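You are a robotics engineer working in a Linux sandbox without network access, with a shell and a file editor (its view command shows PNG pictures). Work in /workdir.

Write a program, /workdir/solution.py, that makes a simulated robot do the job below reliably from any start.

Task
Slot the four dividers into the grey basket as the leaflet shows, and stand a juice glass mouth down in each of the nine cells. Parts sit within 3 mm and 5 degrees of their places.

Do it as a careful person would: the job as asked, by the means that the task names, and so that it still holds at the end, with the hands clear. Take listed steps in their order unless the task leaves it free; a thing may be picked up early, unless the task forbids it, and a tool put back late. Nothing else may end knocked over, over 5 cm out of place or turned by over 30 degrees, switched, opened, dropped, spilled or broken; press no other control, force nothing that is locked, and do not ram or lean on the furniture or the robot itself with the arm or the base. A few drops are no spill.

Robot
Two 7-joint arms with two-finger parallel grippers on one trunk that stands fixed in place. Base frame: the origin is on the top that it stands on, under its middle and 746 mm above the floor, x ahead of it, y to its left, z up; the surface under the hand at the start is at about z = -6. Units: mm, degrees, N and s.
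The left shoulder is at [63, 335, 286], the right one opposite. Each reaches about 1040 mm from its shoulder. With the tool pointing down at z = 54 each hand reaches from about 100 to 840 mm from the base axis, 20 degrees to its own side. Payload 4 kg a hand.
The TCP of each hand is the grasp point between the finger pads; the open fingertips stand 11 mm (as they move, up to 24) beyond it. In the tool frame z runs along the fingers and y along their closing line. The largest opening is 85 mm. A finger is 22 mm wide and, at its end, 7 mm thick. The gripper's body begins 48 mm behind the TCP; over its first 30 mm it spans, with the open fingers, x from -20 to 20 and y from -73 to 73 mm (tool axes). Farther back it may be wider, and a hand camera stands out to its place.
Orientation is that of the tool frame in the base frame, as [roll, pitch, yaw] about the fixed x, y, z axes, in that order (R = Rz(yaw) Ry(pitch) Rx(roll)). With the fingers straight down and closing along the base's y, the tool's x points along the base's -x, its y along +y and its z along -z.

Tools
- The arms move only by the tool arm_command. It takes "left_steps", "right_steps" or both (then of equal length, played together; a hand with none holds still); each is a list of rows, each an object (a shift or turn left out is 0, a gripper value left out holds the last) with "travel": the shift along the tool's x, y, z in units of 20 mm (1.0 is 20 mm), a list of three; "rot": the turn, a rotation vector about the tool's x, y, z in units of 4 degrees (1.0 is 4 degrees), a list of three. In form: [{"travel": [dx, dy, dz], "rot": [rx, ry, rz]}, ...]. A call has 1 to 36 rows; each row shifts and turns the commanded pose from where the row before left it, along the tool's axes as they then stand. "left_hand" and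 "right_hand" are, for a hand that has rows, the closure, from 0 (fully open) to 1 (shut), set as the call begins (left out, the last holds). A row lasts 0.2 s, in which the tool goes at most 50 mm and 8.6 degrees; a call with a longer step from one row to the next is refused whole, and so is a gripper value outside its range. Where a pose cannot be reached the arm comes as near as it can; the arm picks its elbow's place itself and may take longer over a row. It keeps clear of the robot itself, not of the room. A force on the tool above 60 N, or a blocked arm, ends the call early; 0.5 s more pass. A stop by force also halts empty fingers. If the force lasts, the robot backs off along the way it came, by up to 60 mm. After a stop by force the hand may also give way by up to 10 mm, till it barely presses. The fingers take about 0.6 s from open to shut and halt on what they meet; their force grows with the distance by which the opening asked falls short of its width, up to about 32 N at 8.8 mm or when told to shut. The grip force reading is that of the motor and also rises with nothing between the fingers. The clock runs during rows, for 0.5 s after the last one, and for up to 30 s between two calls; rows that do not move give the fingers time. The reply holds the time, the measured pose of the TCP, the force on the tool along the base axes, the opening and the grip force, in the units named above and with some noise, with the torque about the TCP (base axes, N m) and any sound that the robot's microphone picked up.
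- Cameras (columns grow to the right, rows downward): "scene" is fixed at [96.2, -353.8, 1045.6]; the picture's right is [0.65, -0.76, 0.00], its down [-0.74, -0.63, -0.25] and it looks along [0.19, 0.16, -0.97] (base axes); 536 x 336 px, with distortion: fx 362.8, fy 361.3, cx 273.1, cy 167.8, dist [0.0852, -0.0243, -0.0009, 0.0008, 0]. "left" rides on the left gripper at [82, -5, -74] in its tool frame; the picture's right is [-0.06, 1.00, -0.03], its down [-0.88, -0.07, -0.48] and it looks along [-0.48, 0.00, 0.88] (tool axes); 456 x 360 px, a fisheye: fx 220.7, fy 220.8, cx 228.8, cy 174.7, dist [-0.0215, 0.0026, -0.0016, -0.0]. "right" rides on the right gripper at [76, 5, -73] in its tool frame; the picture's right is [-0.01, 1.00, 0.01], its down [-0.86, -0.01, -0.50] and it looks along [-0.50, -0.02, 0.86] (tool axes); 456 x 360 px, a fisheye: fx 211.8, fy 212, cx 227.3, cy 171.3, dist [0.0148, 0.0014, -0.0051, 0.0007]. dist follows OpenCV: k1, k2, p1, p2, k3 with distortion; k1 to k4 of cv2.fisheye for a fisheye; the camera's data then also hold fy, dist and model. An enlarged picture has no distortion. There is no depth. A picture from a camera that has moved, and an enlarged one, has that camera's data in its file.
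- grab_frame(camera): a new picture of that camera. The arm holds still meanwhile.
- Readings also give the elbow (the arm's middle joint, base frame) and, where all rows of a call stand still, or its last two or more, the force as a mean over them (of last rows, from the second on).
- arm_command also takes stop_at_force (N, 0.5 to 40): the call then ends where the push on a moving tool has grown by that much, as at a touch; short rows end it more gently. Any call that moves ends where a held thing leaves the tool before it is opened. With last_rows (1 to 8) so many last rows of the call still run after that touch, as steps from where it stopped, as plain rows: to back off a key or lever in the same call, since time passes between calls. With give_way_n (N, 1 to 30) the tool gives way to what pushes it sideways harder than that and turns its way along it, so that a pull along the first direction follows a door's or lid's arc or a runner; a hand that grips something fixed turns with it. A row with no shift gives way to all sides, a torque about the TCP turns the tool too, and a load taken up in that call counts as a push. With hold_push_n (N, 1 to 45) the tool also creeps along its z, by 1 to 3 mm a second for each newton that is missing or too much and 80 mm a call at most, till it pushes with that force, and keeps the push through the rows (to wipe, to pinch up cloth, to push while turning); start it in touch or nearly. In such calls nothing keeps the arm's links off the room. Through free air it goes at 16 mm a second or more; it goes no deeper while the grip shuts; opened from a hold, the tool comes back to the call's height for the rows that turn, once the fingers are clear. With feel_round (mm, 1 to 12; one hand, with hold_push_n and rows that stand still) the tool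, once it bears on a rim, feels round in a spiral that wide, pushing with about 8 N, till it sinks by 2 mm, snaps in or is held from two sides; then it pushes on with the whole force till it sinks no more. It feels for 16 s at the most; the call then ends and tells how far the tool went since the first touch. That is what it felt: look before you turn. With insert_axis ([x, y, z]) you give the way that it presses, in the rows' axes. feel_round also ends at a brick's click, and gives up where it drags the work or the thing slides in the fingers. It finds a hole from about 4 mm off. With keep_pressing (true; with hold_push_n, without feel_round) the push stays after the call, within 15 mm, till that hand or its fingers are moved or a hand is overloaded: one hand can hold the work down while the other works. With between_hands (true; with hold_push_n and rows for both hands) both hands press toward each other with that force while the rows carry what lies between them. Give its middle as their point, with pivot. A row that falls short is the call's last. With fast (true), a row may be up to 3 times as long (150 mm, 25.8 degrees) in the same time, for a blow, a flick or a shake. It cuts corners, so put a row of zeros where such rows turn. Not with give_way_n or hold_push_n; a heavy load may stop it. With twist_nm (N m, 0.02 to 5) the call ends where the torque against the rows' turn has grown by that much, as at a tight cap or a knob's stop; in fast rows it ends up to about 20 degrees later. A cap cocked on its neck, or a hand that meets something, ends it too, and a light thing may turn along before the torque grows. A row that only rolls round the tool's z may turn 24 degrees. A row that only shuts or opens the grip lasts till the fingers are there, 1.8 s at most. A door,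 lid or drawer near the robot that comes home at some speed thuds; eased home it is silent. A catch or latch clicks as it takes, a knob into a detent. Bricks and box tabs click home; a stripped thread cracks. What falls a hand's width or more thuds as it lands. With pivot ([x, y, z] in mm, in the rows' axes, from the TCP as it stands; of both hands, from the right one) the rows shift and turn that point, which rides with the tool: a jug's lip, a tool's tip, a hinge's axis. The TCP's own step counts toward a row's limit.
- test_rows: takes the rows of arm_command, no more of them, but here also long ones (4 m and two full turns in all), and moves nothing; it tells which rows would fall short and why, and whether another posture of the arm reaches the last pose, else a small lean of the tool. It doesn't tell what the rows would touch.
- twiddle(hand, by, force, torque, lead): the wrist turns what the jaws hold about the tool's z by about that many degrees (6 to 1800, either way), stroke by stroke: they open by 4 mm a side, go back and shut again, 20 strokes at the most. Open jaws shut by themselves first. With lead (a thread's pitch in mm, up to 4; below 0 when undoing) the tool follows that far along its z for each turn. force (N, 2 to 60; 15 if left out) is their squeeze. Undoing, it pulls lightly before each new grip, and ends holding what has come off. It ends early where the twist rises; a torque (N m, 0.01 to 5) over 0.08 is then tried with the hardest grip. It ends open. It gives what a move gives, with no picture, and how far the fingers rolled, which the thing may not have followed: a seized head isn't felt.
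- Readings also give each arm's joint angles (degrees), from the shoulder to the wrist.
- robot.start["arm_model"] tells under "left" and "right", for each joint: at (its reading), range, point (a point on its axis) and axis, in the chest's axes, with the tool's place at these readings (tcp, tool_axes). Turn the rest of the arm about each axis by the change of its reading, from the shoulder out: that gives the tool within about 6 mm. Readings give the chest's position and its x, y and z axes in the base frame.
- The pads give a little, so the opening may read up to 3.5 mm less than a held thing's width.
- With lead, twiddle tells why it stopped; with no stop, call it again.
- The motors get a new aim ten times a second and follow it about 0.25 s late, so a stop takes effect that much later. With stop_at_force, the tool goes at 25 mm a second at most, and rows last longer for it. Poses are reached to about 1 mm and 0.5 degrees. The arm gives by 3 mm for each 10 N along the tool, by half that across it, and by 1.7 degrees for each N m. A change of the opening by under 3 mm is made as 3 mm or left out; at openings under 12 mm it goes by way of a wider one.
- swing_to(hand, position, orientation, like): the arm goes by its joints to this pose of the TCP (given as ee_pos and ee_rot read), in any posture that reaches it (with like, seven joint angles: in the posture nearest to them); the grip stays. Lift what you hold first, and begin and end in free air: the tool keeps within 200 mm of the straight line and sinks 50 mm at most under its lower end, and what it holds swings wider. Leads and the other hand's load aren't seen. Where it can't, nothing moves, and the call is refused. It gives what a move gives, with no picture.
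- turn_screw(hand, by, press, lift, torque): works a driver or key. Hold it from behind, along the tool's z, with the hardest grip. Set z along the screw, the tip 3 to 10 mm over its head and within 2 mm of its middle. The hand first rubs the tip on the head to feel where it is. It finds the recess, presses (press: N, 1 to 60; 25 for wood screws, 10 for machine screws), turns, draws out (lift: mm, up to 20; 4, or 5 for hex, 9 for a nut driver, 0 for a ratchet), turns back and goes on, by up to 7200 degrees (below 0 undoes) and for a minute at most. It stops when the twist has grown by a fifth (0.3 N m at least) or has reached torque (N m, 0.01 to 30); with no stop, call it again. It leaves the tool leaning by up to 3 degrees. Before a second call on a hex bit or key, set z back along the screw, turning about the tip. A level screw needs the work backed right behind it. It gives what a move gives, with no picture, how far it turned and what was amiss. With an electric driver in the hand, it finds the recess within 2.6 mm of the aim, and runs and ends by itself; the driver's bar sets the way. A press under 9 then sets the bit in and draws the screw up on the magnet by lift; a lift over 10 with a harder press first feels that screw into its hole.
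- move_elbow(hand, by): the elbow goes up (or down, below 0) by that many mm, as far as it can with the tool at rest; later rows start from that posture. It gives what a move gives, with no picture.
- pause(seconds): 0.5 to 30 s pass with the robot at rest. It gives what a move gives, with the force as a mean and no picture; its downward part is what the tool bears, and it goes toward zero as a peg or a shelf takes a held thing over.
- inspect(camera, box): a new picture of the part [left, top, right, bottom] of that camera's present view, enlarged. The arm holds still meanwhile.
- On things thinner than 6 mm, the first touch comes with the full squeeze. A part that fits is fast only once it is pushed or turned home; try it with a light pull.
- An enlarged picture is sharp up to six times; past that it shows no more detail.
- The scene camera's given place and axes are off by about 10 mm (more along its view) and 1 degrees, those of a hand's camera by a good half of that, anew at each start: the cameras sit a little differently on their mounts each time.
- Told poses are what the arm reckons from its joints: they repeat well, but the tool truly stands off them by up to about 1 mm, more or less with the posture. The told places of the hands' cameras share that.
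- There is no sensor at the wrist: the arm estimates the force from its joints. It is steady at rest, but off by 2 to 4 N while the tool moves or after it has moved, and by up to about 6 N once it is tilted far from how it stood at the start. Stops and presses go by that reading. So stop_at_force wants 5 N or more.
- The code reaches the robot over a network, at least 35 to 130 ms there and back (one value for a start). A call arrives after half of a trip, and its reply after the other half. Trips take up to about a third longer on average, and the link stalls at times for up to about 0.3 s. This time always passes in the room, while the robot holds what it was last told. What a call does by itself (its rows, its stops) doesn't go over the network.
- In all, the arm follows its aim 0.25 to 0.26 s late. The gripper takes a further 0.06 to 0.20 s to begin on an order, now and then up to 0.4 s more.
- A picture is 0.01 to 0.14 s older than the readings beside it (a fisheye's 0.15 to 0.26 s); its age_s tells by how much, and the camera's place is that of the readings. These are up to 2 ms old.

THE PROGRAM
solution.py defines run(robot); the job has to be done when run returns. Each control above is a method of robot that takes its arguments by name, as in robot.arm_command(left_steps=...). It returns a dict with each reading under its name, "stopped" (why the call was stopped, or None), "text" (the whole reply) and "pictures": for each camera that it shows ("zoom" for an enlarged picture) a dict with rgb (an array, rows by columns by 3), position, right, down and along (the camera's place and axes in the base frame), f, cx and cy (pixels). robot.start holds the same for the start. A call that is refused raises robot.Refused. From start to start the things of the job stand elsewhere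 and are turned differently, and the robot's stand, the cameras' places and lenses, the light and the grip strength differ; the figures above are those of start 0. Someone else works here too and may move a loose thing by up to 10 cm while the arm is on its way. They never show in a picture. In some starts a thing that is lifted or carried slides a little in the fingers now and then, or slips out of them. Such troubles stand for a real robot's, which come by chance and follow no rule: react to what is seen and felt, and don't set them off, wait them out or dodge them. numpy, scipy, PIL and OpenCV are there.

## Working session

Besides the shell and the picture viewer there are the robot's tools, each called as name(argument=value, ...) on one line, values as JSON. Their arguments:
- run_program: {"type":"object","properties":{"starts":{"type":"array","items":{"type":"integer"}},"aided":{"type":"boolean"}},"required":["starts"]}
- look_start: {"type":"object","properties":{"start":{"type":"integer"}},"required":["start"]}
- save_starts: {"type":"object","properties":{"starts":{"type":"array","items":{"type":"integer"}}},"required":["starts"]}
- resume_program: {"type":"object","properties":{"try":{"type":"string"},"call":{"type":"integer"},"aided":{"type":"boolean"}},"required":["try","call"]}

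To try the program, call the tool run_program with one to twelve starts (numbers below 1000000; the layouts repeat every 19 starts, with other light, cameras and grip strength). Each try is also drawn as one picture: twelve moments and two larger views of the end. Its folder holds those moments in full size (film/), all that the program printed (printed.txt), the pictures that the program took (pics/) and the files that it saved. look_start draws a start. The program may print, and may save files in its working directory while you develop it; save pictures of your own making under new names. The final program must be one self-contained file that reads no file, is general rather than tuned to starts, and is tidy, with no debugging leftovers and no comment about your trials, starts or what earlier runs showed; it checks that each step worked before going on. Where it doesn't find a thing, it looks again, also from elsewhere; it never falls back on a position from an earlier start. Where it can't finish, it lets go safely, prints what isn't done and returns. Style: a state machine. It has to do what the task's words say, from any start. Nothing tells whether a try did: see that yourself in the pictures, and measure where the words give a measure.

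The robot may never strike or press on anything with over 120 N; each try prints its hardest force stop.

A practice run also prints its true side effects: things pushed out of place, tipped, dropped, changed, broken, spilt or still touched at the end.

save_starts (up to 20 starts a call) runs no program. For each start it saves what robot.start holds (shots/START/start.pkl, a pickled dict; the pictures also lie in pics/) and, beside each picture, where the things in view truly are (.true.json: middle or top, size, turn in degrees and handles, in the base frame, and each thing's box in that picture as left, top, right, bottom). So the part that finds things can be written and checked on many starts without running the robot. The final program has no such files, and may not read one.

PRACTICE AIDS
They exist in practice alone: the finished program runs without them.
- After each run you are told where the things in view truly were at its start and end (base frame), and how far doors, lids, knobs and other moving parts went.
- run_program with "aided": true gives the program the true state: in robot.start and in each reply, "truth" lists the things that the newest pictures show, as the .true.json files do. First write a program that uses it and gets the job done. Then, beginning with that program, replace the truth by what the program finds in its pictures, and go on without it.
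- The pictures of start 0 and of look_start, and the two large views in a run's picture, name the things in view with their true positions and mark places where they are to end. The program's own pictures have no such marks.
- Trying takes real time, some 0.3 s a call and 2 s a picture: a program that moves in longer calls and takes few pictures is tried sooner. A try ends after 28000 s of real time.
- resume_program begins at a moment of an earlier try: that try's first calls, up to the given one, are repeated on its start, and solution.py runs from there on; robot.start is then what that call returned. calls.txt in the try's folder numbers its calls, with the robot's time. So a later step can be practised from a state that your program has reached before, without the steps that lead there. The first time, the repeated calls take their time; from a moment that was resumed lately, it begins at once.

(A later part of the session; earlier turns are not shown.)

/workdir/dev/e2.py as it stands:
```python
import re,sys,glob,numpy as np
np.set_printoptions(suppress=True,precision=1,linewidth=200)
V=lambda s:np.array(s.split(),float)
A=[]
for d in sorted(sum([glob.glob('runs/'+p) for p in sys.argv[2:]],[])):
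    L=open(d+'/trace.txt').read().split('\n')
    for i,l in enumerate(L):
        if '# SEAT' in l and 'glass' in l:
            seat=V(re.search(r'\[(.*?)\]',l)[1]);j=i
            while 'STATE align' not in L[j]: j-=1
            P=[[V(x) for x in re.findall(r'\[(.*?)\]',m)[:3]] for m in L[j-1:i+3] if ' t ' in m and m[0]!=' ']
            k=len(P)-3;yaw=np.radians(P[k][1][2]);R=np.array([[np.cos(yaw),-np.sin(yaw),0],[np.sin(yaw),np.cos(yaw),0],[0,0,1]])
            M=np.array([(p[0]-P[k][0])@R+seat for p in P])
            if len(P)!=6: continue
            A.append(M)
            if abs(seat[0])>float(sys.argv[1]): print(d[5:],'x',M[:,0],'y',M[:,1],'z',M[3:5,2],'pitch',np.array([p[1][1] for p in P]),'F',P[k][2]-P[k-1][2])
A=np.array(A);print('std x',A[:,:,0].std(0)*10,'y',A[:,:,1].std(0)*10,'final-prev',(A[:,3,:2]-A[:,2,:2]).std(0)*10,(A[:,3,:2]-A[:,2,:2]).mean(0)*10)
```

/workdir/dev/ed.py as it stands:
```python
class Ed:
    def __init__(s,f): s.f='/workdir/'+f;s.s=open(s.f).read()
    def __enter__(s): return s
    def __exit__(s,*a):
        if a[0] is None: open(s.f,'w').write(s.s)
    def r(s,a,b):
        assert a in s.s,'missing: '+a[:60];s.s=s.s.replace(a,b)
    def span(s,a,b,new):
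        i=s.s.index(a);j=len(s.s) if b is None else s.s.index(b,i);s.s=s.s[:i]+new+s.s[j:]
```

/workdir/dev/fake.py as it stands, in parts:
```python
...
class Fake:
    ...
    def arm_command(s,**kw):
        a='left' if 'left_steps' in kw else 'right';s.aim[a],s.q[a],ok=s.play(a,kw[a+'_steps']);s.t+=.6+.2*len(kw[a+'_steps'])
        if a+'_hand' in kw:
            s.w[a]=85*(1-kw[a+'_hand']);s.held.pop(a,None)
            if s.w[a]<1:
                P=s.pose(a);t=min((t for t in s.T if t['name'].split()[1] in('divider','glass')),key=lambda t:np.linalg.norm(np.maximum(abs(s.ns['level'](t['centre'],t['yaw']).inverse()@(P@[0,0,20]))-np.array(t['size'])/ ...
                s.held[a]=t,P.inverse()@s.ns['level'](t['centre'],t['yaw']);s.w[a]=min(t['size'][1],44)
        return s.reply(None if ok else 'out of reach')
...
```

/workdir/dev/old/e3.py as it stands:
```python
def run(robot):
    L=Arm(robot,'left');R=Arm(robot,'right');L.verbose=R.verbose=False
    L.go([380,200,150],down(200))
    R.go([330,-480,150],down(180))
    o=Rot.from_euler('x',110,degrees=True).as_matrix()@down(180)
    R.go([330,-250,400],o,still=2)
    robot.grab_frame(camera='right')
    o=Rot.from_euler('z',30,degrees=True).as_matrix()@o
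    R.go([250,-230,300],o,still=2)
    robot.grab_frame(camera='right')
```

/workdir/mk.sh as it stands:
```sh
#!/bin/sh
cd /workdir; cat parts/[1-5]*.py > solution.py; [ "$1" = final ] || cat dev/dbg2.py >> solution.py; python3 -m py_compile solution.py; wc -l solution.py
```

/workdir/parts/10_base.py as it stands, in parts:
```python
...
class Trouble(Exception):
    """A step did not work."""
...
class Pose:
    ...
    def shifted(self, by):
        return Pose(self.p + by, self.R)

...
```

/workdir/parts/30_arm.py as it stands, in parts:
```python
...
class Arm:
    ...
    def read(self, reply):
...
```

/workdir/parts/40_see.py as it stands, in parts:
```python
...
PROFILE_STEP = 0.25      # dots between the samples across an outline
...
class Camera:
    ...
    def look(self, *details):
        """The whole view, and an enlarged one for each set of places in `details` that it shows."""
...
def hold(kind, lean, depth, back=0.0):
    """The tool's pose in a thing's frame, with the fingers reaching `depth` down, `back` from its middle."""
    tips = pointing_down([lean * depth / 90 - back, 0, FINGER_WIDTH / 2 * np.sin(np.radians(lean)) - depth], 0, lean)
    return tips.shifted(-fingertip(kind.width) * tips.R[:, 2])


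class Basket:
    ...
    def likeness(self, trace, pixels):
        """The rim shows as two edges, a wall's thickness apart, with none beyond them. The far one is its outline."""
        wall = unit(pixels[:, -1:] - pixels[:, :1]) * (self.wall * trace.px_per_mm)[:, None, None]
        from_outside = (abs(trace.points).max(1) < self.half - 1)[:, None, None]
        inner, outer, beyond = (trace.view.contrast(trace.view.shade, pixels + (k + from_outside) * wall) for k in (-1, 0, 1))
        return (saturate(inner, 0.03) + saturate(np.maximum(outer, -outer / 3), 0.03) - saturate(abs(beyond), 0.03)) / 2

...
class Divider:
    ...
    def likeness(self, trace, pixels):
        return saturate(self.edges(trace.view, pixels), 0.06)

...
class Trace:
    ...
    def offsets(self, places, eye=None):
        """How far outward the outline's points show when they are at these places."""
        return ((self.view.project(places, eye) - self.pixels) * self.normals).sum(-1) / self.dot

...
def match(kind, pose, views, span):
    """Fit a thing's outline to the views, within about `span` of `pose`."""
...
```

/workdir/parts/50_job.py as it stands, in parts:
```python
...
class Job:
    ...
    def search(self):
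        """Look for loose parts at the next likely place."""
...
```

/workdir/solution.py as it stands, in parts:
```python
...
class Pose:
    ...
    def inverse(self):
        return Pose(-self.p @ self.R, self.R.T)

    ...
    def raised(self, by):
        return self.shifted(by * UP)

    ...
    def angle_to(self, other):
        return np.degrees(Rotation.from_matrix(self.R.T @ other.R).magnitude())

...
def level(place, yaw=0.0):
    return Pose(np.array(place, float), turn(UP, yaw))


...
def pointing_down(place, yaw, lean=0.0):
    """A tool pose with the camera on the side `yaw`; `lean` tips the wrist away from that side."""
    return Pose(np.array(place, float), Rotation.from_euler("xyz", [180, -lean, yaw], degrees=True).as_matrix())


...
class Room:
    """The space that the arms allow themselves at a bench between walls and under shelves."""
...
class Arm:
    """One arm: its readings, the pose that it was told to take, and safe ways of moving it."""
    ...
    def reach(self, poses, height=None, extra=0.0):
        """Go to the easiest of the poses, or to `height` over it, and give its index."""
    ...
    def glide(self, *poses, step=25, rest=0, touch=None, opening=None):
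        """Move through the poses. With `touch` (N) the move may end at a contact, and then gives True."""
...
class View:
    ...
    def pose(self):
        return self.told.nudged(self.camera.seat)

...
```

```bash
cd /workdir && grep -rhoE "changed by as much as was asked; the command.{20,300}" runs/*/printed.txt runs/*/trace.txt | sort | uniq -c | sort -rn | head -3; sed -i 's/if len(P)!=6: continue/if len(P)!=7: continue/; s/M\[3:5,2\]/M[4:6,2]/; s/A\[:,3,:2\]-A\[:,2,:2\]/A[:,4,:2]-A[:,3,:2]/g' dev/e2.py; python3 dev/e2.py 0.85 '015*' '012*' | sed 's/pitch.*F/F/'
```

```text
    194 changed by as much as was asked; the commanded pose now lies on the row's line, as far along as the tool got
      1 changed by as much as was asked; the commanded pose now lies on the row's line, as far along as the tool got t 71.8 ['hardest press of base, trunk or arm so far: 61 N', 'stops so far: 3', "stopped in row 16 (left hand): the force on the tool changed by as much as was asked; the commanded pose now lies on the row's line, as far along as the to
      1 changed by as much as was asked; the commanded pose now lies on the row's line, as far along as the tool got t 45.0 ['the left upper arm leant on something, up to 59 N', 'hardest press of base, trunk or arm so far: 57 N', 'stops so far: 2', "stopped in row 8 (left hand): the force on the tool changed by as much as was asked; the commanded pos
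015_start30 x [1.  1.6 1.6 0.6 1.3 1.4 0.7] y [-0.9 -1.  -0.8 -0.2 -0.1 -0.2 -0.2] z [0.7 0.6] F [-1.4  1.6  1.2]
015_start30 x [-0.1  0.4  0.5 -0.1  1.2  1.2  0.7] y [-1.3 -1.  -1.  -0.1  0.1  0.1 -0.3] z [-0.4 -0.5] F [-1.3  1.5  1.8]
015_start30 x [-0.6 -0.7 -0.7  0.3  1.   1.   0.4] y [-0.8 -1.2 -1.3 -0.2  0.   0.  -0.4] z [0.4 0.3] F [ 0.2 -1.6  1.2]
015_start30 x [ 0.4  0.1  0.  -0.2  1.   1.   0.3] y [-0.6 -0.8 -0.6  0.1 -0.1 -0.2 -0.2] z [0.3 0.2] F [-1.4 -2.   0.9]
015_start31 x [-0.7 -0.5 -0.4  0.  -1.  -1.1 -1.1] y [-0.4 -0.6 -0.5  0.3 -0.1 -0.1  0.2] z [0.1 0. ] F [0.5 0.  1.8]
015_start31 x [-0.5  0.1 -0.1 -0.4 -1.2 -1.2 -0.9] y [-0.6 -0.5 -0.6  0.1  0.   0.  -0.2] z [0.6 0.6] F [-0.9 -0.1  0.5]
015_start31 x [ 0.1  0.6  0.5  0.1 -1.4 -1.4 -1.1] y [-0.9 -0.3 -0.5  0.3 -0.2 -0.2 -0. ] z [1.1 1. ] F [-0.9  1.4  1.8]
015_start31 x [-0.6 -0.1  0.1 -0.3 -1.  -1.  -0.9] y [ 1.4  1.6  1.3  0.2  0.   0.  -0.2] z [0.7 0.6] F [-0.9  0.2  1.1]
015_start31 x [-1.1 -1.  -1.   0.3 -1.2 -1.2 -1. ] y [-1.2 -0.8 -1.  -0.6 -0.3 -0.3 -0.2] z [1.4 1.3] F [ 2.  -1.   1.2]
015_start31 x [-0.2 -0.3 -0.4 -0.2  0.9  0.2  0. ] y [ 0.7 -0.5 -0.2  0.1 -0.4  0.2  0.1] z [0.6 0.3] F [ 1.5 -0.3  0.6]
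015_start32 x [ 0.1  0.5 -0.1 -0.4 -1.4 -1.4 -1.6] y [ 0.9  0.1  1.5 -0.1 -0.3 -0.3 -0.2] z [-0.1 -0.1] F [0.2 0.4 2.7]
015_start32 x [ 1.4  1.6  1.4  0.4 -1.1 -0.3 -0.1] y [-0.3  0.3  0.5  0.5  0.2 -0.5  0.4] z [-0.4 -0.4] F [ 3.5 -2.3  3.6]
015_start32 x [-0.7 -0.8 -0.7 -0.6 -1.  -0.8 -1.1] y [ 0.2 -0.7 -0.1 -0.   0.  -0.1 -0.4] z [-2. -2.] F [-0.8  0.9 -0.1]
015_start32 x [-0.8 -0.4 -0.6  0.2 -1.2 -0.1 -0.9] y [-0.5 -0.2 -0.3  0.4  0.6  0.5  0.4] z [0.2 0.1] F [-1.1 -0.4  1.2]
015_start34 x [ 0.3 -0.1 -0.2  0.  -1.2 -1.2 -0.3] y [-0.8 -0.4 -0.5  0.   0.1  0.1  0.4] z [0.2 0.2] F [-0.8  0.7  4.1]
015_start34 x [-0.9 -0.3 -0.9 -0.3 -1.3 -1.3 -1.6] y [-0.1 -0.6 -0.3  0.3  0.2  0.2 -0.1] z [-1.3 -1.4] F [-0.5  0.2  1.4]
015_start34 x [-0.2 -0.2  0.2 -0.6 -1.3 -1.3 -1.5] y [-0.7 -0.9 -0.9 -0.2 -0.3 -0.3 -0.2] z [-0.2 -0.2] F [-0.9 -0.2  0.4]
015_start35 x [-0.9 -0.6 -0.5 -0.   1.3  0.9  0.4] y [-0.2 -0.5 -0.4  0.3  0.3  0.   0.1] z [-0.2 -0.2] F [0.1 0.3 1.7]
015_start35 x [-0.4 -0.5 -0.5  0.5  0.9  0.9  0.7] y [-0.9 -0.1 -0.1 -0.2  0.3  0.3 -0.1] z [ 0.1 -0. ] F [1.  0.5 2.3]
std x [11.  11.4 11.   3.2  5.7  5.6  5.8] y [11.4 10.5 10.9  3.2  3.5  2.9  2.5] final-prev [6.  4.4] [-0.3 -0. ]
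```

```bash
cd /workdir && cat > dev/e4.py <<'E'
import re,sys,glob,numpy as np
np.set_printoptions(suppress=True,precision=2,linewidth=200)
V=lambda s:np.array(s.split(),float)
A=[]
for d in sorted(sum([glob.glob('runs/'+p) for p in sys.argv[1:]],[])):
    L=open(d+'/trace.txt').read().split('\n')
    for i,l in enumerate(L):
        if '# CAL' in l: s=float(l.split()[3])
        if '# SEAT' in l and 'glass' in l and 'stopped in row' in L[i-1]:
            lean=round(-V(re.findall(r'\[(.*?)\]',L[i-1])[1])[1]);A.append([s,lean,V(re.search(r'\[(.*?)\]',l)[1])[0],int(d.split('start')[1])])
A=np.array(A)
for q in 0.01,0.02,0.05,0.1,0.2,20/127,20/255,50/127,50/255,100/255:
    L=54*A[:,0]+30;n=np.ceil(L/2.5);a=np.radians(A[:,1]);x=-L/n*np.sin(a);z=L/n*np.cos(a)
    e=(np.round(x/q)*q*np.cos(a)+np.round(z/q)*q*np.sin(a))*(n-4)
    print(round(q,3),np.corrcoef(e,A[:,2])[0,1].round(2),(A[:,2]-e).std().round(2))
for k in sorted({(a[3],a[1]) for a in A}): 
    v=A[(A[:,3]==k[0])&(A[:,1]==k[1]),2]
    if len(v)>3: print(*k,v)
E
python3 dev/e4.py '015*' '012*'
```

```text
0.01 0.29 0.55
0.02 -0.25 0.63
0.05 0.19 0.61
0.1 0.56 0.58
0.2 -0.11 1.02
0.157 0.22 0.89
0.078 -0.24 1.0
0.394 -0.13 3.66
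0.196 0.21 1.62
0.392 -0.12 3.57
21.0 12.0 [0.1 0.5 0.8 0.8 0.2]
22.0 12.0 [ 0.1  0.   0.6 -0.2  0.3  0.4]
22.0 24.0 [-0.1  0.2  0.4 -0.2 -0. ]
24.0 24.0 [ 0.3  0.7  0.6 -0.1 -0.1  0.1]
27.0 24.0 [-0.1 -0.2  0.2 -0.   0.1 -0.3  0.3]
28.0 24.0 [-0.3 -0.3 -0.7  0.1]
28.0 34.0 [-0.3 -0.1  0.1  0. ]
29.0 24.0 [-0.4 -0.2  0.  -0.6 -0.5 -0.6  0.2]
30.0 24.0 [1.3 0.3 0.1 1.2 1.  0.3]
31.0 34.0 [-1.  -1.2 -1.4 -1.  -1.2]
32.0 24.0 [ 0.   0.  -1.1 -0.6 -1.  -1.2]
33.0 24.0 [0.7 0.2 0.6 0.1]
33.0 34.0 [ 0.5  0.3 -0.1 -0.2  0.3]
34.0 24.0 [-0.2 -1.2 -0.2 -0.4  0.1 -0.4]
35.0 12.0 [0.5 0.3 0.2 0.7]
36.0 24.0 [ 0.   0.1  0.6  0.3  0.5 -0.  -0.5]
```

```bash
cd /workdir && cat parts/[1-3]*.py > solution.py && cat >> solution.py <<'E'
np.set_printoptions(suppress=True,precision=2,linewidth=200)
def run(robot):
    room=Room();a,b=Arm(robot,'left',room),Arm(robot,'right',room);a.other,b.other=b,a
    a.reach([pointing_down([330,60,260],160,24)])
    for kw in ({},{'stop_at_force':8}):
      for t in ([0.045,0.055,2],[0.145,-0.155,2],[0,0,2],[0.024,0.026,2]):
        for sg in 1,-1:
            p=a.pose;v=np.array(t)*[1,1,sg]
            a.read(robot.arm_command(left_steps=[{'travel':(v/20).tolist()}]*36,**kw))
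            print(kw,v*36,p.inverse()@a.pose.p)
    for r in (0.04,0.06,0.14):
        p=a.pose;a.read(robot.arm_command(left_steps=[{'rot':[0,0,r/4]}]*36));print(r*36,p.angle_to(a.pose))
    for yaw,lean in ((160,24),(200,34),(120,12)):
        P=pointing_down([330,60,260],yaw,lean);a.reach([P]);L=level(P.p,yaw).R;out=[(a.pose.p-P.p)@L]
        for dz,st,to in ((-87,2.5,8),(0,25,None),(-85,2.5,8),(0,25,None),(-83,2.5,8),(0,25,None),(-85,25,8),(0,25,None),(-85,5,8),(0,25,None)):
            a.glide(P.raised(dz),step=st,touch=to);out.append((a.pose.p-a.aim.p)@L)
        print(np.array(out).T)
E
```

```text
(no output)
```

run_program(starts=[0], aided=true)

```text
start 0: the program crashed; ended at 0 s after 0 calls; force stops 0; side effects: none; picture: runs/016_start0/film.png
truly, at the start (base frame, mm): glass basket middle [272.0, -268.0, 20.0], turned -99.0 degrees; long divider middle [219.0, -513.0, 21.0], turned 101.0 degrees; long divider middle [287.0, -518.0, 21.0], turned 103.0 degrees; cross divider middle [355.0, -523.0, 21.0], turned 85.0 degrees; cross divider middle [423.0, -529.0, 21.0], turned 86.0 degrees; juice glass middle [477.0, 162.0, 37.0], turned -80.0 degrees; juice glass middle [449.0, 71.0, 37.0], turned -132.0 degrees; juice glass middle [474.0, 8.0, 37.0], turned 46.0 degrees; juice glass middle [403.0, 152.0, 37.0], turned 144.0 degrees; juice glass middle [382.0, 74.0, 37.0], turned 167.0 degrees; juice glass middle [399.0, -4.0, 37.0], turned -142.0 degrees; juice glass middle [322.0, 140.0, 37.0], turned -59.0 degrees; juice glass middle [292.0, 77.0, 37.0], turned -32.0 degrees; juice glass middle [312.0, 0.0, 37.0], turned -147.0 degrees; draining tray middle [388.0, 68.0, 0.0], turned -89.0 degrees; divider tray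 middle [321.0, -521.0, 3.0], turned -94.0 degrees
truly, at the end (base frame, mm): glass basket middle [272.0, -268.0, 20.0], turned -99.0 degrees; long divider middle [219.0, -513.0, 21.0], turned 101.0 degrees; long divider middle [287.0, -518.0, 21.0], turned 103.0 degrees; cross divider middle [355.0, -523.0, 21.0], turned 85.0 degrees; cross divider middle [423.0, -529.0, 21.0], turned 86.0 degrees; juice glass middle [477.0, 162.0, 37.0], turned -80.0 degrees; juice glass middle [449.0, 71.0, 37.0], turned -132.0 degrees; juice glass middle [474.0, 8.0, 37.0], turned 46.0 degrees; juice glass middle [403.0, 152.0, 37.0], turned 144.0 degrees; juice glass middle [382.0, 74.0, 37.0], turned 167.0 degrees; juice glass middle [399.0, -4.0, 37.0], turned -142.0 degrees; juice glass middle [322.0, 140.0, 37.0], turned -59.0 degrees; juice glass middle [292.0, 77.0, 37.0], turned -32.0 degrees; juice glass middle [312.0, 0.0, 37.0], turned -147.0 degrees; draining tray middle [388.0, 68.0, 0.0], turned -89.0 degrees; divider tray middle [321.0, -521.0, 3.0], turned -94.0 degrees
Traceback (most recent call last):
  File "solution.py", line 486, in run
    a.reach([pointing_down([330,60,260],160,24)])
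    ~~~~~~~^^^^^^^^^^^^^^^^^^^^^^^^^^^^^^^^^^^^^^
  File "solution.py", line 421, in reach
    raise Trouble(f"the {self.side} arm finds no safe way to {np.round(poses[0].p)}")
<run_path>.Trouble: the left arm finds no safe way to [330.  60. 260.]
```

```bash
cd /workdir && sed -i 's/\[330,60,260\]/[280,230,215]/g' solution.py
```

```text
(no output)
```

run_program(starts=[0], aided=true)

```text
start 0: the program ran to its end; ended at 287 s after 56 calls; force stops 0; side effects: none; picture: runs/017_start0/film.png
truly, at the start (base frame, mm): glass basket middle [272.0, -268.0, 20.0], turned -99.0 degrees; long divider middle [219.0, -513.0, 21.0], turned 101.0 degrees; long divider middle [287.0, -518.0, 21.0], turned 103.0 degrees; cross divider middle [355.0, -523.0, 21.0], turned 85.0 degrees; cross divider middle [423.0, -529.0, 21.0], turned 86.0 degrees; juice glass middle [477.0, 162.0, 37.0], turned -80.0 degrees; juice glass middle [449.0, 71.0, 37.0], turned -132.0 degrees; juice glass middle [474.0, 8.0, 37.0], turned 46.0 degrees; juice glass middle [403.0, 152.0, 37.0], turned 144.0 degrees; juice glass middle [382.0, 74.0, 37.0], turned 167.0 degrees; juice glass middle [399.0, -4.0, 37.0], turned -142.0 degrees; juice glass middle [322.0, 140.0, 37.0], turned -59.0 degrees; juice glass middle [292.0, 77.0, 37.0], turned -32.0 degrees; juice glass middle [312.0, 0.0, 37.0], turned -147.0 degrees; draining tray middle [388.0, 68.0, 0.0], turned -89.0 degrees; divider tray middle [321.0, -521.0, 3.0], turned -94.0 degrees
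truly, at the end (base frame, mm): glass basket middle [272.0, -268.0, 20.0], turned -99.0 degrees; long divider middle [219.0, -513.0, 21.0], turned 101.0 degrees; long divider middle [287.0, -518.0, 21.0], turned 103.0 degrees; cross divider middle [355.0, -523.0, 21.0], turned 85.0 degrees; cross divider middle [423.0, -529.0, 21.0], turned 86.0 degrees; juice glass middle [477.0, 162.0, 37.0], turned -80.0 degrees; juice glass middle [449.0, 71.0, 37.0], turned -132.0 degrees; juice glass middle [474.0, 8.0, 37.0], turned 46.0 degrees; juice glass middle [403.0, 152.0, 37.0], turned 144.0 degrees; juice glass middle [382.0, 74.0, 37.0], turned 167.0 degrees; juice glass middle [399.0, -4.0, 37.0], turned -142.0 degrees; juice glass middle [322.0, 140.0, 37.0], turned -59.0 degrees; juice glass middle [292.0, 77.0, 37.0], turned -32.0 degrees; juice glass middle [312.0, 0.0, 37.0], turned -147.0 degrees; draining tray middle [388.0, 68.0, 0.0], turned -89.0 degrees; divider tray middle [321.0, -521.0, 3.0], turned -94.0 degrees
{} [ 1.62  1.98 72.  ] [-0.69  3.62 71.93]
{} [  1.62   1.98 -72.  ] [  0.85   3.44 -72.37]
{} [ 5.22 -5.58 72.  ] [ 2.79 -6.63 72.2 ]
{} [  5.22  -5.58 -72.  ] [  4.8   -7.62 -71.88]
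{} [ 0  0 72] [-0.83  0.75 71.65]
{} [  0   0 -72] [  0.81  -0.81 -71.5 ]
{} [ 0.86  0.94 72.  ] [-0.73  0.43 71.26]
{} [  0.86   0.94 -72.  ] [  0.43  -0.71 -71.34]
{'stop_at_force': 8} [ 1.62  1.98 72.  ] [-0.11  4.78 71.42]
{'stop_at_force': 8} [  1.62   1.98 -72.  ] [  0.22   2.5  -71.93]
{'stop_at_force': 8} [ 5.22 -5.58 72.  ] [ 3.3  -6.77 71.99]
{'stop_at_force': 8} [  5.22  -5.58 -72.  ] [  4.25  -7.07 -71.75]
{'stop_at_force': 8} [ 0  0 72] [-0.65  0.04 72.29]
{'stop_at_force': 8} [  0   0 -72] [  0.56  -0.48 -71.83]
{'stop_at_force': 8} [ 0.86  0.94 72.  ] [-0.56  0.36 71.34]
{'stop_at_force': 8} [  0.86   0.94 -72.  ] [  0.46   0.06 -72.43]
1.44 1.2929696996548001
2.16 2.1018807296180926
5.040000000000001 4.944159867658026
[[-0.59  1.1   0.51  1.38  1.64  0.54  0.42  0.76  0.67  1.26  1.31]
 [-0.43  0.19 -0.24 -0.56  0.17 -0.02 -0.27 -0.04 -0.08  0.35 -0.38]
 [-0.6  -0.9  -0.1  -0.8  -0.9  -0.5   0.7   0.    0.2  -0.9   0.1 ]]
[[-0.38  0.44  1.2   1.32  1.17 -0.17 -0.26  0.34 -0.03 -0.52 -0.44]
 [-0.18 -0.26 -0.22 -0.48 -0.   -0.47 -0.12 -0.23 -0.09 -0.56 -0.05]
 [ 0.3  -1.3  -0.9  -1.7  -2.2  -2.7  -1.3  -2.5  -1.5  -2.   -1.5 ]]
[[ 0.29  0.05  1.1   0.55  0.87  1.4   1.04  1.41  0.96  2.4   2.15]
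 [ 0.3   0.09 -0.29  0.15  0.31  0.23 -0.6  -0.35  0.26  0.35 -0.08]
 [ 0.4   1.    1.    3.4   2.9   2.2   3.1   2.8   2.6   2.3   2.9 ]]
```

```bash
cd /workdir && cat > /tmp/e.py <<'E'
import sys;sys.path.append('dev')
from ed import Ed
with Ed('parts/30_arm.py') as e:
    e.r('''        rows, here = [], self.aim
''','''        """Rows that lead through the poses. Shifts count in tenths of a mm, so each makes up for the last one's rest."""
        rows, here, place = [], self.aim, self.aim.p
''')
    e.r('''                rows.append({"travel": ((pose.p - here.p) @ axes / count / 20).tolist(),
                             "rot": (spin / count / 4).tolist()})
''','''                shift = np.round((here.p + (pose.p - here.p) * (k + 1) / count - place) @ axes, 1)
                rows.append({"travel": (shift / 20).tolist(), "rot": (spin / count / 4).tolist()})
                place = place + axes @ shift
''')
with Ed('parts/50_job.py') as e:
    e.r('''self.hold.shifted(-np.clip(held.inverse() @ seen.pose.p, [0, -1.5, -20], [0, 1.5, 5]))''','''self.hold.shifted(-(held.inverse() @ seen.pose.p) * IN_HAND_TRUST)''')
    e.r('''MOST_TROUBLES = 16
''','''MOST_TROUBLES = 16
IN_HAND_TRUST = np.array([0.4, 0, 1])   # in a picture of a held part: toward the camera, between the fingers, upward
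''')
with Ed('parts/40_see.py') as e:
    e.r('leeway = (2.3, 2.3, np.inf)','leeway = (1.9, 1.9, np.inf)')
E
python3 /tmp/e.py; ./mk.sh; grep -n -B22 -A30 'TROUBLE' runs/015_start34/trace.txt | cut -c1-190
```

```text
1425 solution.py
746-498 pic 147
747-499 pic 148
748-500 pic 149
749-   # MATCH verify <genexpr> basket d [ 0.2 -0.2  0.1] [ 0.  0. -0.] fit 0.66 shown 1.0 err [-1.4 -0.9 -1.7] 0.2
750-   # MATCH verify <genexpr> basket d [ 0.2 -0.1  0.1] [0. 0. 0.] fit 0.67 shown 1.0 err [-1.5 -0.8 -1.7] 0.3
751-   # MATCH verify judge juice_glass d [-0.  -0.4 -0.1] [0. 0. 0.] fit 0.94 shown 1.0 err [-1.  -0.3 -2.7] 0.0
752-   # MATCH verify judge juice_glass d [  0.2  -0.5 -21.8] [-0.   0.4 -0. ] fit 0.93 shown 1.0 err [-0.7 -0.3 -2.4] 0.0
753-   # STATE choose near right glass cpu 282
754-   # STATE approach near centre glass cpu 282
755-501 swing right t 944.9 [ 223.6 -258.3  215.9] [-180.   -24.1 -135. ] F [-0.3 -1.9 -1.4] w 85.1 dq 2.0 [  82   11   58  124   -1   73 -157] [  81 -243  697]
756-502 test_rows right every row is in reach
757-   # PLAN right [ 223.  -258.8   84.9] -135 lean 24 [-1.1  0.  -3.9]
758-   # STATE confirm near centre glass cpu 282
759-503 arm_c right t 946.3 [ 224.2 -258.1  145.7] [-180.   -24.2 -134.9] F [ 1.6 -2.2 -1.8] w 85.1 T [21 21 -8]
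760-504 arm_c right t 947.1 [ 224.  -258.   146.1] [-180.   -24.1 -134.9] F [ 1.4 -2.1 -1.9] w 85.1 T [20 21 -4]
761-505 pic 150
762-506 pic 151
763-   # MATCH confirm confirm juice_glass d [-0.2  1.1  0.6] [0. 0. 0.] fit 0.98 shown 1.0 err [ 1.  -0.4 -2.6] 0.0
764-   # STATE grasp near centre glass cpu 283
765-507 arm_c right t 948.8 [ 224.9 -258.8  115.9] [-180.   -24.2 -134.9] F [-0.3 -3.4 -0.1] w 61.0 T [ 27 -10 -12]
766-508 arm_c right t 950.8 [ 224.8 -259.    81.4] [-179.9  -24.1 -134.9] F [ 1.3 -3.1 -1.3] w 61.0 T [ 28  15 -13]
767-509 arm_c right t 952.5 [ 224.8 -258.9   81.5] [-180.   -24.1 -134.9] F [ 1.2 -3.1 -1.4] w 0.0 T [ 28  14 -12]
768:   # TROUBLE grasp the fingers do not hold the juice glass high -1.9
769-   # STATE recover near centre glass cpu 283
770-510 arm_c right t 953.9 [ 224.8 -258.9   81.5] [-179.9  -24.1 -134.9] F [ 1.2 -3.1 -1.4] w 59.2 T [ 28  14 -13]
771-511 arm_c right t 955.5 [ 224.7 -259.2  146.1] [ 180.   -24.  -134.9] F [ 0.4 -2.4 -2.1] w 59.2 T [ 25  16 -15]
772-512 arm_c right t 957.0 [ 224.8 -258.7  146.3] [ 180.   -24.  -134.9] F [ 0.7 -2.2 -1.6] w 85.1 T [ 25  19 -14]
773-   # STATE search near centre glass cpu 283
774-513 arm_c right t 957.8 [ 224.7 -258.8  148.8] [ 180.   -24.  -134.9] F [ 1.7 -2.2 -2.6] w 85.1 T [ 12  28 -23]
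775-514 swing right t 959.5 [ 280.6 -175.7  220.4] [-179.7  -20.   -90. ] F [-0.1 -2.5 -2.5] w 85.1 dq 2.0 [  88   14   47  116    5   68 -133] [  71 -221  692]
776-515 arm_c right t 960.3 [ 280.6 -176.6  219.9] [-179.7  -20.   -90.1] F [-0.2 -2.6 -2.6] w 85.1 T [ 22 -11  11]
777-516 pic 152
778-517 pic 153
779-518 pic 154
780-519 pic 155
781-520 pic 156
782-521 swing right t 964.7 [ 168.4 -241.7  220.2] [-179.9  -20.   -89.9] F [ 1.4 -2.3 -0.8] w 85.1 dq 2.0 [  59   -3   -2  132   10   70 -156] [  52 -354  706]
783-522 arm_c right t 965.5 [ 168.5 -241.7  220.1] [-179.9  -20.   -89.9] F [ 1.4 -2.3 -0.9] w 85.1 T [28 22 11]
784-523 pic 157
785-524 pic 158
786-525 pic 159
787-526 pic 160
788-527 pic 161
789-   # LOOSE 2 j [ 269 -224   85] f0.51; j [ 214 -354   85] f0.66;
790-   # STATE choose near centre glass cpu 300
791-   # STATE approach near centre glass cpu 300
792-528 swing right t 984.2 [ 269.6 -223.5  215.5] [179.8 -23.9 -89.9] F [ 0.  -3.4 -1. ] w 85.1 dq 0.0 [  48   10    0  120   17   69 -146] [ 113 -280  700]
793-529 test_rows right every row is in reach
794-   # PLAN right [ 269.1 -224.5   85. ] -90 lean 24 [-1.1  0.  -3.9]
795-   # STATE confirm near centre glass cpu 300
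796-530 arm_c right t 985.6 [ 268.8 -223.6  146. ] [179.9 -24.  -89.9] F [ 0.8 -2.3 -0.7] w 85.1 T [25  2 -7]
797-531 arm_c right t 986.4 [ 268.8 -223.6  146.4] [179.9 -23.8 -89.9] F [ 0.8 -2.4 -1. ] w 85.1 T [21  0 -7]
798-532 pic 162
```

```bash
cd /workdir && cat > /tmp/e.py <<'E'
import sys;sys.path.append('dev')
from ed import Ed
with Ed('parts/50_job.py') as e:
    e.r('''        kind, grasp = self.part.kind, self.part.pose @ self.hold
        self.arm.glide(grasp.raised(35), opening=kind.opening)
''','''        """Narrow the fingers just above the part, see that they are over it, and close them round it."""
        kind, grasp = self.part.kind, self.part.pose @ self.hold
        self.arm.glide(grasp.raised(33), opening=kind.opening)
        if match(kind, self.part.pose, self.cameras[self.arm].look(), (2, 2, 0, 0, 0, 0)).fit < 0.3:
            raise Trouble(f"the {kind.name} is not under the fingers")
''')
with Ed('parts/40_see.py') as e:
    e.r('''    columns = np.rint((offsets[0] + grid @ effects + reach) / PROFILE_STEP).astype(int)
    scores = likeness[np.arange(len(likeness)), columns].mean(1) - 0.005 * (grid ** 2).sum(1)
''','''    scores = -0.005 * (grid ** 2).sum(1)
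    for batch in np.array_split(np.arange(len(grid)), len(grid) // 1000 + 1):
        columns = np.rint((offsets[0] + grid[batch] @ effects + reach) / PROFILE_STEP).astype(int)
        scores[batch] += likeness[np.arange(len(likeness)), columns].mean(1)
''')
with Ed('dev/dbg2.py') as e:
    e.r("'cpu %.0f'%_t.process_time())","'cpu %.0f mem %d'%(_t.process_time(),_rs.getrusage(0).ru_maxrss//1000))")
    e.r("import pickle,","import resource as _rs,pickle,")
E
python3 /tmp/e.py; ./mk.sh
```

```text
1430 solution.py
```

run_program(starts=[37,38,39,40,41,42,43,44], aided=true)

```text
start 37: the program ran to its end; ended at 1347 s after 747 calls; force stops 0; side effects: none; picture: runs/018_start37/film.png
truly, at the start (base frame, mm): glass basket middle [348.0, -63.0, 29.0], turned -91.0 degrees; long divider middle [431.0, 224.0, 30.0], turned -96.0 degrees; long divider middle [356.0, 232.0, 30.0], turned 84.0 degrees; cross divider middle [281.0, 239.0, 30.0], turned -96.0 degrees; cross divider middle [507.0, 217.0, 30.0], turned 84.0 degrees; juice glass middle [439.0, -236.0, 47.0], turned 162.0 degrees; juice glass middle [457.0, -332.0, 47.0], turned -69.0 degrees; juice glass middle [458.0, -434.0, 47.0], turned 173.0 degrees; juice glass middle [326.0, -252.0, 47.0], turned -42.0 degrees; juice glass middle [331.0, -338.0, 47.0], turned 163.0 degrees; juice glass middle [338.0, -431.0, 47.0], turned -162.0 degrees; juice glass middle [231.0, -277.0, 47.0], turned -113.0 degrees; juice glass middle [251.0, -365.0, 47.0], turned 115.0 degrees; juice glass middle [253.0, -438.0, 47.0], turned 2.0 degrees; draining tray middle [350.0, -343.0, 6.0], turned -83.0 degrees; glass basket leaflet middle [687.0, -41.0, 127.0], turned -98.0 degrees
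truly, at the end (base frame, mm): 
call 321 insert: the right cross divider does not go in
call 541 grasp: the juice glass is not under the fingers
Done: all dividers and glasses are in their places.

start 38: the program ran to its end; ended at 883 s after 528 calls; force stops 0; side effects: none; picture: runs/018_start38/film.png
truly, at the start (base frame, mm): glass basket middle [272.0, -268.0, 20.0], turned -99.0 degrees; long divider middle [219.0, -513.0, 21.0], turned 101.0 degrees; long divider middle [287.0, -518.0, 21.0], turned 103.0 degrees; cross divider middle [355.0, -523.0, 21.0], turned 85.0 degrees; cross divider middle [423.0, -529.0, 21.0], turned 86.0 degrees; juice glass middle [477.0, 162.0, 37.0], turned -80.0 degrees; juice glass middle [449.0, 71.0, 37.0], turned -132.0 degrees; juice glass middle [474.0, 8.0, 37.0], turned 46.0 degrees; juice glass middle [403.0, 152.0, 37.0], turned 144.0 degrees; juice glass middle [382.0, 74.0, 37.0], turned 167.0 degrees; juice glass middle [399.0, -4.0, 37.0], turned -142.0 degrees; juice glass middle [322.0, 140.0, 37.0], turned -59.0 degrees; juice glass middle [292.0, 77.0, 37.0], turned -32.0 degrees; juice glass middle [312.0, 0.0, 37.0], turned -147.0 degrees; draining tray middle [388.0, 68.0, 0.0], turned -89.0 degrees; divider tray middle [321.0, -521.0, 3.0], turned -94.0 degrees
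truly, at the end (base frame, mm): 
Done: all dividers and glasses are in their places.

start 39: the program ran to its end; ended at 990 s after 568 calls; force stops 0; side effects: none; picture: runs/018_start39/film.png
truly, at the start (base frame, mm): glass basket middle [374.0, 24.0, 24.0], turned -84.0 degrees; long divider middle [228.0, 317.0, 25.0], turned 81.0 degrees; long divider middle [316.0, 317.0, 25.0], turned 103.0 degrees; cross divider middle [369.0, 326.0, 25.0], turned 99.0 degrees; cross divider middle [438.0, 338.0, 25.0], turned 99.0 degrees; juice glass middle [472.0, -190.0, 41.0], turned -81.0 degrees; juice glass middle [507.0, -265.0, 41.0], turned 40.0 degrees; juice glass middle [505.0, -346.0, 41.0], turned -7.0 degrees; juice glass middle [397.0, -176.0, 41.0], turned 68.0 degrees; juice glass middle [395.0, -240.0, 41.0], turned -119.0 degrees; juice glass middle [383.0, -351.0, 41.0], turned 6.0 degrees; juice glass middle [327.0, -170.0, 41.0], turned 97.0 degrees; juice glass middle [325.0, -261.0, 41.0], turned -120.0 degrees; juice glass middle [313.0, -346.0, 41.0], turned 163.0 degrees; glass basket leaflet middle [629.0, 100.0, 125.0], turned -83.0 degrees; draining tray middle [399.0, -257.0, 3.0], turned -94.0 degrees
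truly, at the end (base frame, mm): 
Done: all dividers and glasses are in their places.

start 40: the program ran to its end; ended at 929 s after 527 calls; force stops 0; side effects: none; picture: runs/018_start40/film.png
truly, at the start (base frame, mm): glass basket middle [282.0, -260.0, 17.0], turned -101.0 degrees; long divider middle [386.0, -542.0, 18.0], turned -99.0 degrees; long divider middle [299.0, -533.0, 18.0], turned -94.0 degrees; cross divider middle [234.0, -518.0, 18.0], turned -97.0 degrees; cross divider middle [160.0, -507.0, 18.0], turned -97.0 degrees; juice glass middle [289.0, 11.0, 35.0], turned 102.0 degrees; juice glass middle [305.0, 80.0, 35.0], turned -136.0 degrees; juice glass middle [304.0, 185.0, 35.0], turned -49.0 degrees; juice glass middle [378.0, -5.0, 35.0], turned -43.0 degrees; juice glass middle [387.0, 93.0, 35.0], turned -34.0 degrees; juice glass middle [401.0, 162.0, 35.0], turned 153.0 degrees; juice glass middle [455.0, -2.0, 35.0], turned 19.0 degrees; juice glass middle [446.0, 59.0, 35.0], turned -162.0 degrees; juice glass middle [469.0, 133.0, 35.0], turned 32.0 degrees; draining tray middle [380.0, 80.0, -3.0], turned 81.0 degrees; glass basket leaflet middle [606.0, -321.0, 123.0], turned -97.0 degrees
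truly, at the end (base frame, mm): 
Done: all dividers and glasses are in their places.

start 41: the program ran to its end; ended at 1024 s after 597 calls; force stops 0; side effects: none; picture: runs/018_start41/film.png
truly, at the start (base frame, mm): glass basket middle [354.0, -45.0, 18.0], turned -94.0 degrees; long divider middle [276.0, 223.0, 19.0], turned 88.0 degrees; long divider middle [357.0, 206.0, 19.0], turned 92.0 degrees; cross divider middle [408.0, 219.0, 19.0], turned 88.0 degrees; cross divider middle [474.0, 217.0, 19.0], turned 88.0 degrees; juice glass middle [453.0, -284.0, 35.0], turned -109.0 degrees; juice glass middle [479.0, -372.0, 35.0], turned -131.0 degrees; juice glass middle [490.0, -454.0, 35.0], turned -42.0 degrees; juice glass middle [388.0, -269.0, 35.0], turned -71.0 degrees; juice glass middle [396.0, -353.0, 35.0], turned 91.0 degrees; juice glass middle [425.0, -429.0, 35.0], turned 80.0 degrees; juice glass middle [275.0, -274.0, 35.0], turned -4.0 degrees; juice glass middle [294.0, -352.0, 35.0], turned 44.0 degrees; juice glass middle [298.0, -476.0, 35.0], turned 134.0 degrees; draining tray middle [395.0, -364.0, -1.0], turned -83.0 degrees; glass basket leaflet middle [668.0, -105.0, 123.0], turned -83.0 degrees
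truly, at the end (base frame, mm): 
Done: all dividers and glasses are in their places.

start 42: the program ran to its end; ended at 1113 s after 630 calls; force stops 0; side effects: none; picture: runs/018_start42/film.png
truly, at the start (base frame, mm): glass basket middle [315.0, -12.0, 20.0], turned -93.0 degrees; long divider middle [479.0, 280.0, 21.0], turned -88.0 degrees; long divider middle [395.0, 275.0, 21.0], turned -85.0 degrees; cross divider middle [337.0, 274.0, 21.0], turned -88.0 degrees; cross divider middle [265.0, 271.0, 21.0], turned -88.0 degrees; juice glass middle [472.0, -218.0, 38.0], turned -63.0 degrees; juice glass middle [516.0, -271.0, 38.0], turned 106.0 degrees; juice glass middle [513.0, -348.0, 38.0], turned 20.0 degrees; juice glass middle [365.0, -229.0, 38.0], turned 169.0 degrees; juice glass middle [383.0, -315.0, 38.0], turned -11.0 degrees; juice glass middle [398.0, -404.0, 38.0], turned -63.0 degrees; juice glass middle [292.0, -245.0, 38.0], turned -170.0 degrees; juice glass middle [276.0, -322.0, 38.0], turned 165.0 degrees; juice glass middle [333.0, -397.0, 38.0], turned 176.0 degrees; glass basket leaflet middle [667.0, -24.0, 123.0], turned -88.0 degrees; draining tray middle [393.0, -300.0, -1.0], turned -81.0 degrees
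truly, at the end (base frame, mm): 
doubt call 328 confirm: the juice glass is not where it was
Done: all dividers and glasses are in their places.

start 43: the program ran to its end; ended at 1038 s after 571 calls; force stops 0; side effects: none; picture: runs/018_start43/film.png
truly, at the start (base frame, mm): glass basket middle [264.0, -64.0, 26.0], turned -97.0 degrees; long divider middle [228.0, 252.0, 27.0], turned -70.0 degrees; long divider middle [295.0, 255.0, 27.0], turned 87.0 degrees; cross divider middle [367.0, 251.0, 27.0], turned 87.0 degrees; cross divider middle [440.0, 247.0, 27.0], turned 87.0 degrees; juice glass middle [405.0, -269.0, 44.0], turned 121.0 degrees; juice glass middle [394.0, -344.0, 44.0], turned 144.0 degrees; juice glass middle [362.0, -407.0, 44.0], turned 65.0 degrees; juice glass middle [315.0, -232.0, 44.0], turned -9.0 degrees; juice glass middle [291.0, -299.0, 44.0], turned 38.0 degrees; juice glass middle [263.0, -390.0, 44.0], turned 140.0 degrees; juice glass middle [231.0, -224.0, 44.0], turned 92.0 degrees; juice glass middle [181.0, -298.0, 44.0], turned -176.0 degrees; juice glass middle [171.0, -390.0, 44.0], turned 39.0 degrees; draining tray middle [286.0, -326.0, 4.0], turned -100.0 degrees; glass basket leaflet middle [629.0, -117.0, 124.0], turned -104.0 degrees
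truly, at the end (base frame, mm): 
Done: all dividers and glasses are in their places.

start 44: the program ran to its end; ended at 1116 s after 683 calls; force stops 0; side effects: none; picture: runs/018_start44/film.png
truly, at the start (base frame, mm): glass basket middle [341.0, -65.0, 18.0], turned -105.0 degrees; long divider middle [382.0, 189.0, 19.0], turned -101.0 degrees; long divider middle [463.0, 187.0, 19.0], turned 91.0 degrees; cross divider middle [316.0, 192.0, 19.0], turned -92.0 degrees; cross divider middle [250.0, 195.0, 19.0], turned 88.0 degrees; juice glass middle [434.0, -277.0, 35.0], turned -33.0 degrees; juice glass middle [455.0, -334.0, 35.0], turned -138.0 degrees; juice glass middle [467.0, -443.0, 35.0], turned -36.0 degrees; juice glass middle [336.0, -267.0, 35.0], turned 7.0 degrees; juice glass middle [363.0, -342.0, 35.0], turned -115.0 degrees; juice glass middle [386.0, -424.0, 35.0], turned -15.0 degrees; juice glass middle [256.0, -283.0, 35.0], turned -113.0 degrees; juice glass middle [274.0, -380.0, 35.0], turned 148.0 degrees; juice glass middle [287.0, -470.0, 35.0], turned -48.0 degrees; glass basket leaflet middle [672.0, -82.0, 119.0], turned -82.0 degrees; divider tray middle [349.0, 191.0, 2.0], turned -92.0 degrees
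truly, at the end (base frame, mm): 
Done: all dividers and glasses are in their places.
```

```bash
cd /workdir; python3 dev/chk.py '018*'; python3 dev/e1.py 1.8 '018*'; python3 dev/e3.py '018*' | grep -v start; for k in long cross juice; do grep -h "MATCH grasp grasp $k" runs/018*/trace.txt | sed 's/.*fit //' | awk '{print $1}' | sort -n | head -8 | tr '\n' ' '; echo; done; grep -h "STATE retire" runs/018*/trace.txt
```

```text
018_37 OK   0.6 0.6 0.7 0.6 0.7 1.9 1.2 1.2 1.0 0.9 1.4 1.2 0.8*
018_38 OK   1.1 0.9 0.8 1.4 1.9 1.4 1.0 1.2 1.5 1.1 1.2 1.5 0.9*
018_39 OK   0.5 0.3 1.0 0.8 0.1 0.6 0.5 0.7 1.1 1.0 0.6 1.0 0.8*
018_40 OK   0.8 0.8 0.6 0.9 1.0 0.7 0.3 1.8 0.7 0.7 0.7 0.4 0.3*
018_41 OK   0.7 0.7 0.7 1.0 0.8 1.0 0.8 0.7 1.1 0.8 0.8 1.1 0.6*
018_42 OK   0.8 0.2 0.4 0.3 0.9 1.4 1.0 0.9 0.7 0.5 0.8 0.4 0.3*
018_43 OK   0.3 0.6 0.4 0.8 0.7 0.9 0.3 1.1 0.3 0.9 0.6 0.9 1.3*
018_44 OK   0.8 1.1 0.7 0.9 1.0 0.7 1.4 0.8 0.7 0.8 0.7 0.7 0.5*
018_37 5 l 34 conf [-1.2  0.3] bask [-0.9  1.4] hand [  1.    0.9 -10.1] seat [ 0.1 -0.1] TRUE [-1.5  1.4] ver [-0.6  0.7] ins [-0.6  0.6]
conf mean [-1.9 -0.6] std [4.9 6.6]
bask mean [-1.3  0.8] std [6.4 6.7]
hand mean [ 0.9 -0.4] std [5.1 5.2]
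seat mean [-0.5 -0.4] std [3.3 3.3]
true mean [-1.2  1. ] std [6.6 6. ]
ver mean [ 0.1 -0.6] std [3.8 4.6]
ins mean [ 0.2 -0. ] std [4.3 4.9]
ver-true [5.3 4.9] ins-true [5.1 5.2] ver-ins [2.3 1.9] 64
true x ~ hand seat lean slide 1: [-0.6  1.9 -1.6  4.7  0.7] res 0.64
ver x ~ hand seat lean slide 1: [ 1.5  5.9 -0.1  1.9  0.4] res 0.32
true y ~ hand seat lean slide 1: [ 3.1  7.  -1.3 -6.8  2.8] res 0.53
ver y ~ hand seat lean slide 1: [ 6.4  7.7 -0.4 -0.2  0.5] res 0.3
long 16 mean [ 0.04 -0.22 -0.06  0.07 -0.07  0.01] std [0.74 0.61 0.3  0.22 0.48 0.63]
cross 16 mean [-0.39 -0.39  0.08 -0.06  0.05  0.04] std [0.59 0.58 0.27 0.25 0.41 0.5 ]
glass 72 mean [ 0.11 -0.05 -0.04 -0.02 -0.06 -0.05] std [0.51 0.51 0.34 0.34 0.46 0.4 ]
0.60 0.63 0.93 0.98 0.98 0.99 1.00 1.00 
0.78 0.91 0.93 0.94 0.94 0.95 0.95 0.95 
0.06 0.62 0.64 0.65 0.66 0.69 0.70 0.70 
   # STATE retire None cpu 422 mem 352
   # STATE retire None cpu 186 mem 286
   # STATE retire None cpu 243 mem 296
   # STATE retire None cpu 210 mem 287
   # STATE retire None cpu 289 mem 299
   # STATE retire None cpu 309 mem 296
   # STATE retire None cpu 290 mem 297
   # STATE retire None cpu 342 mem 298
```

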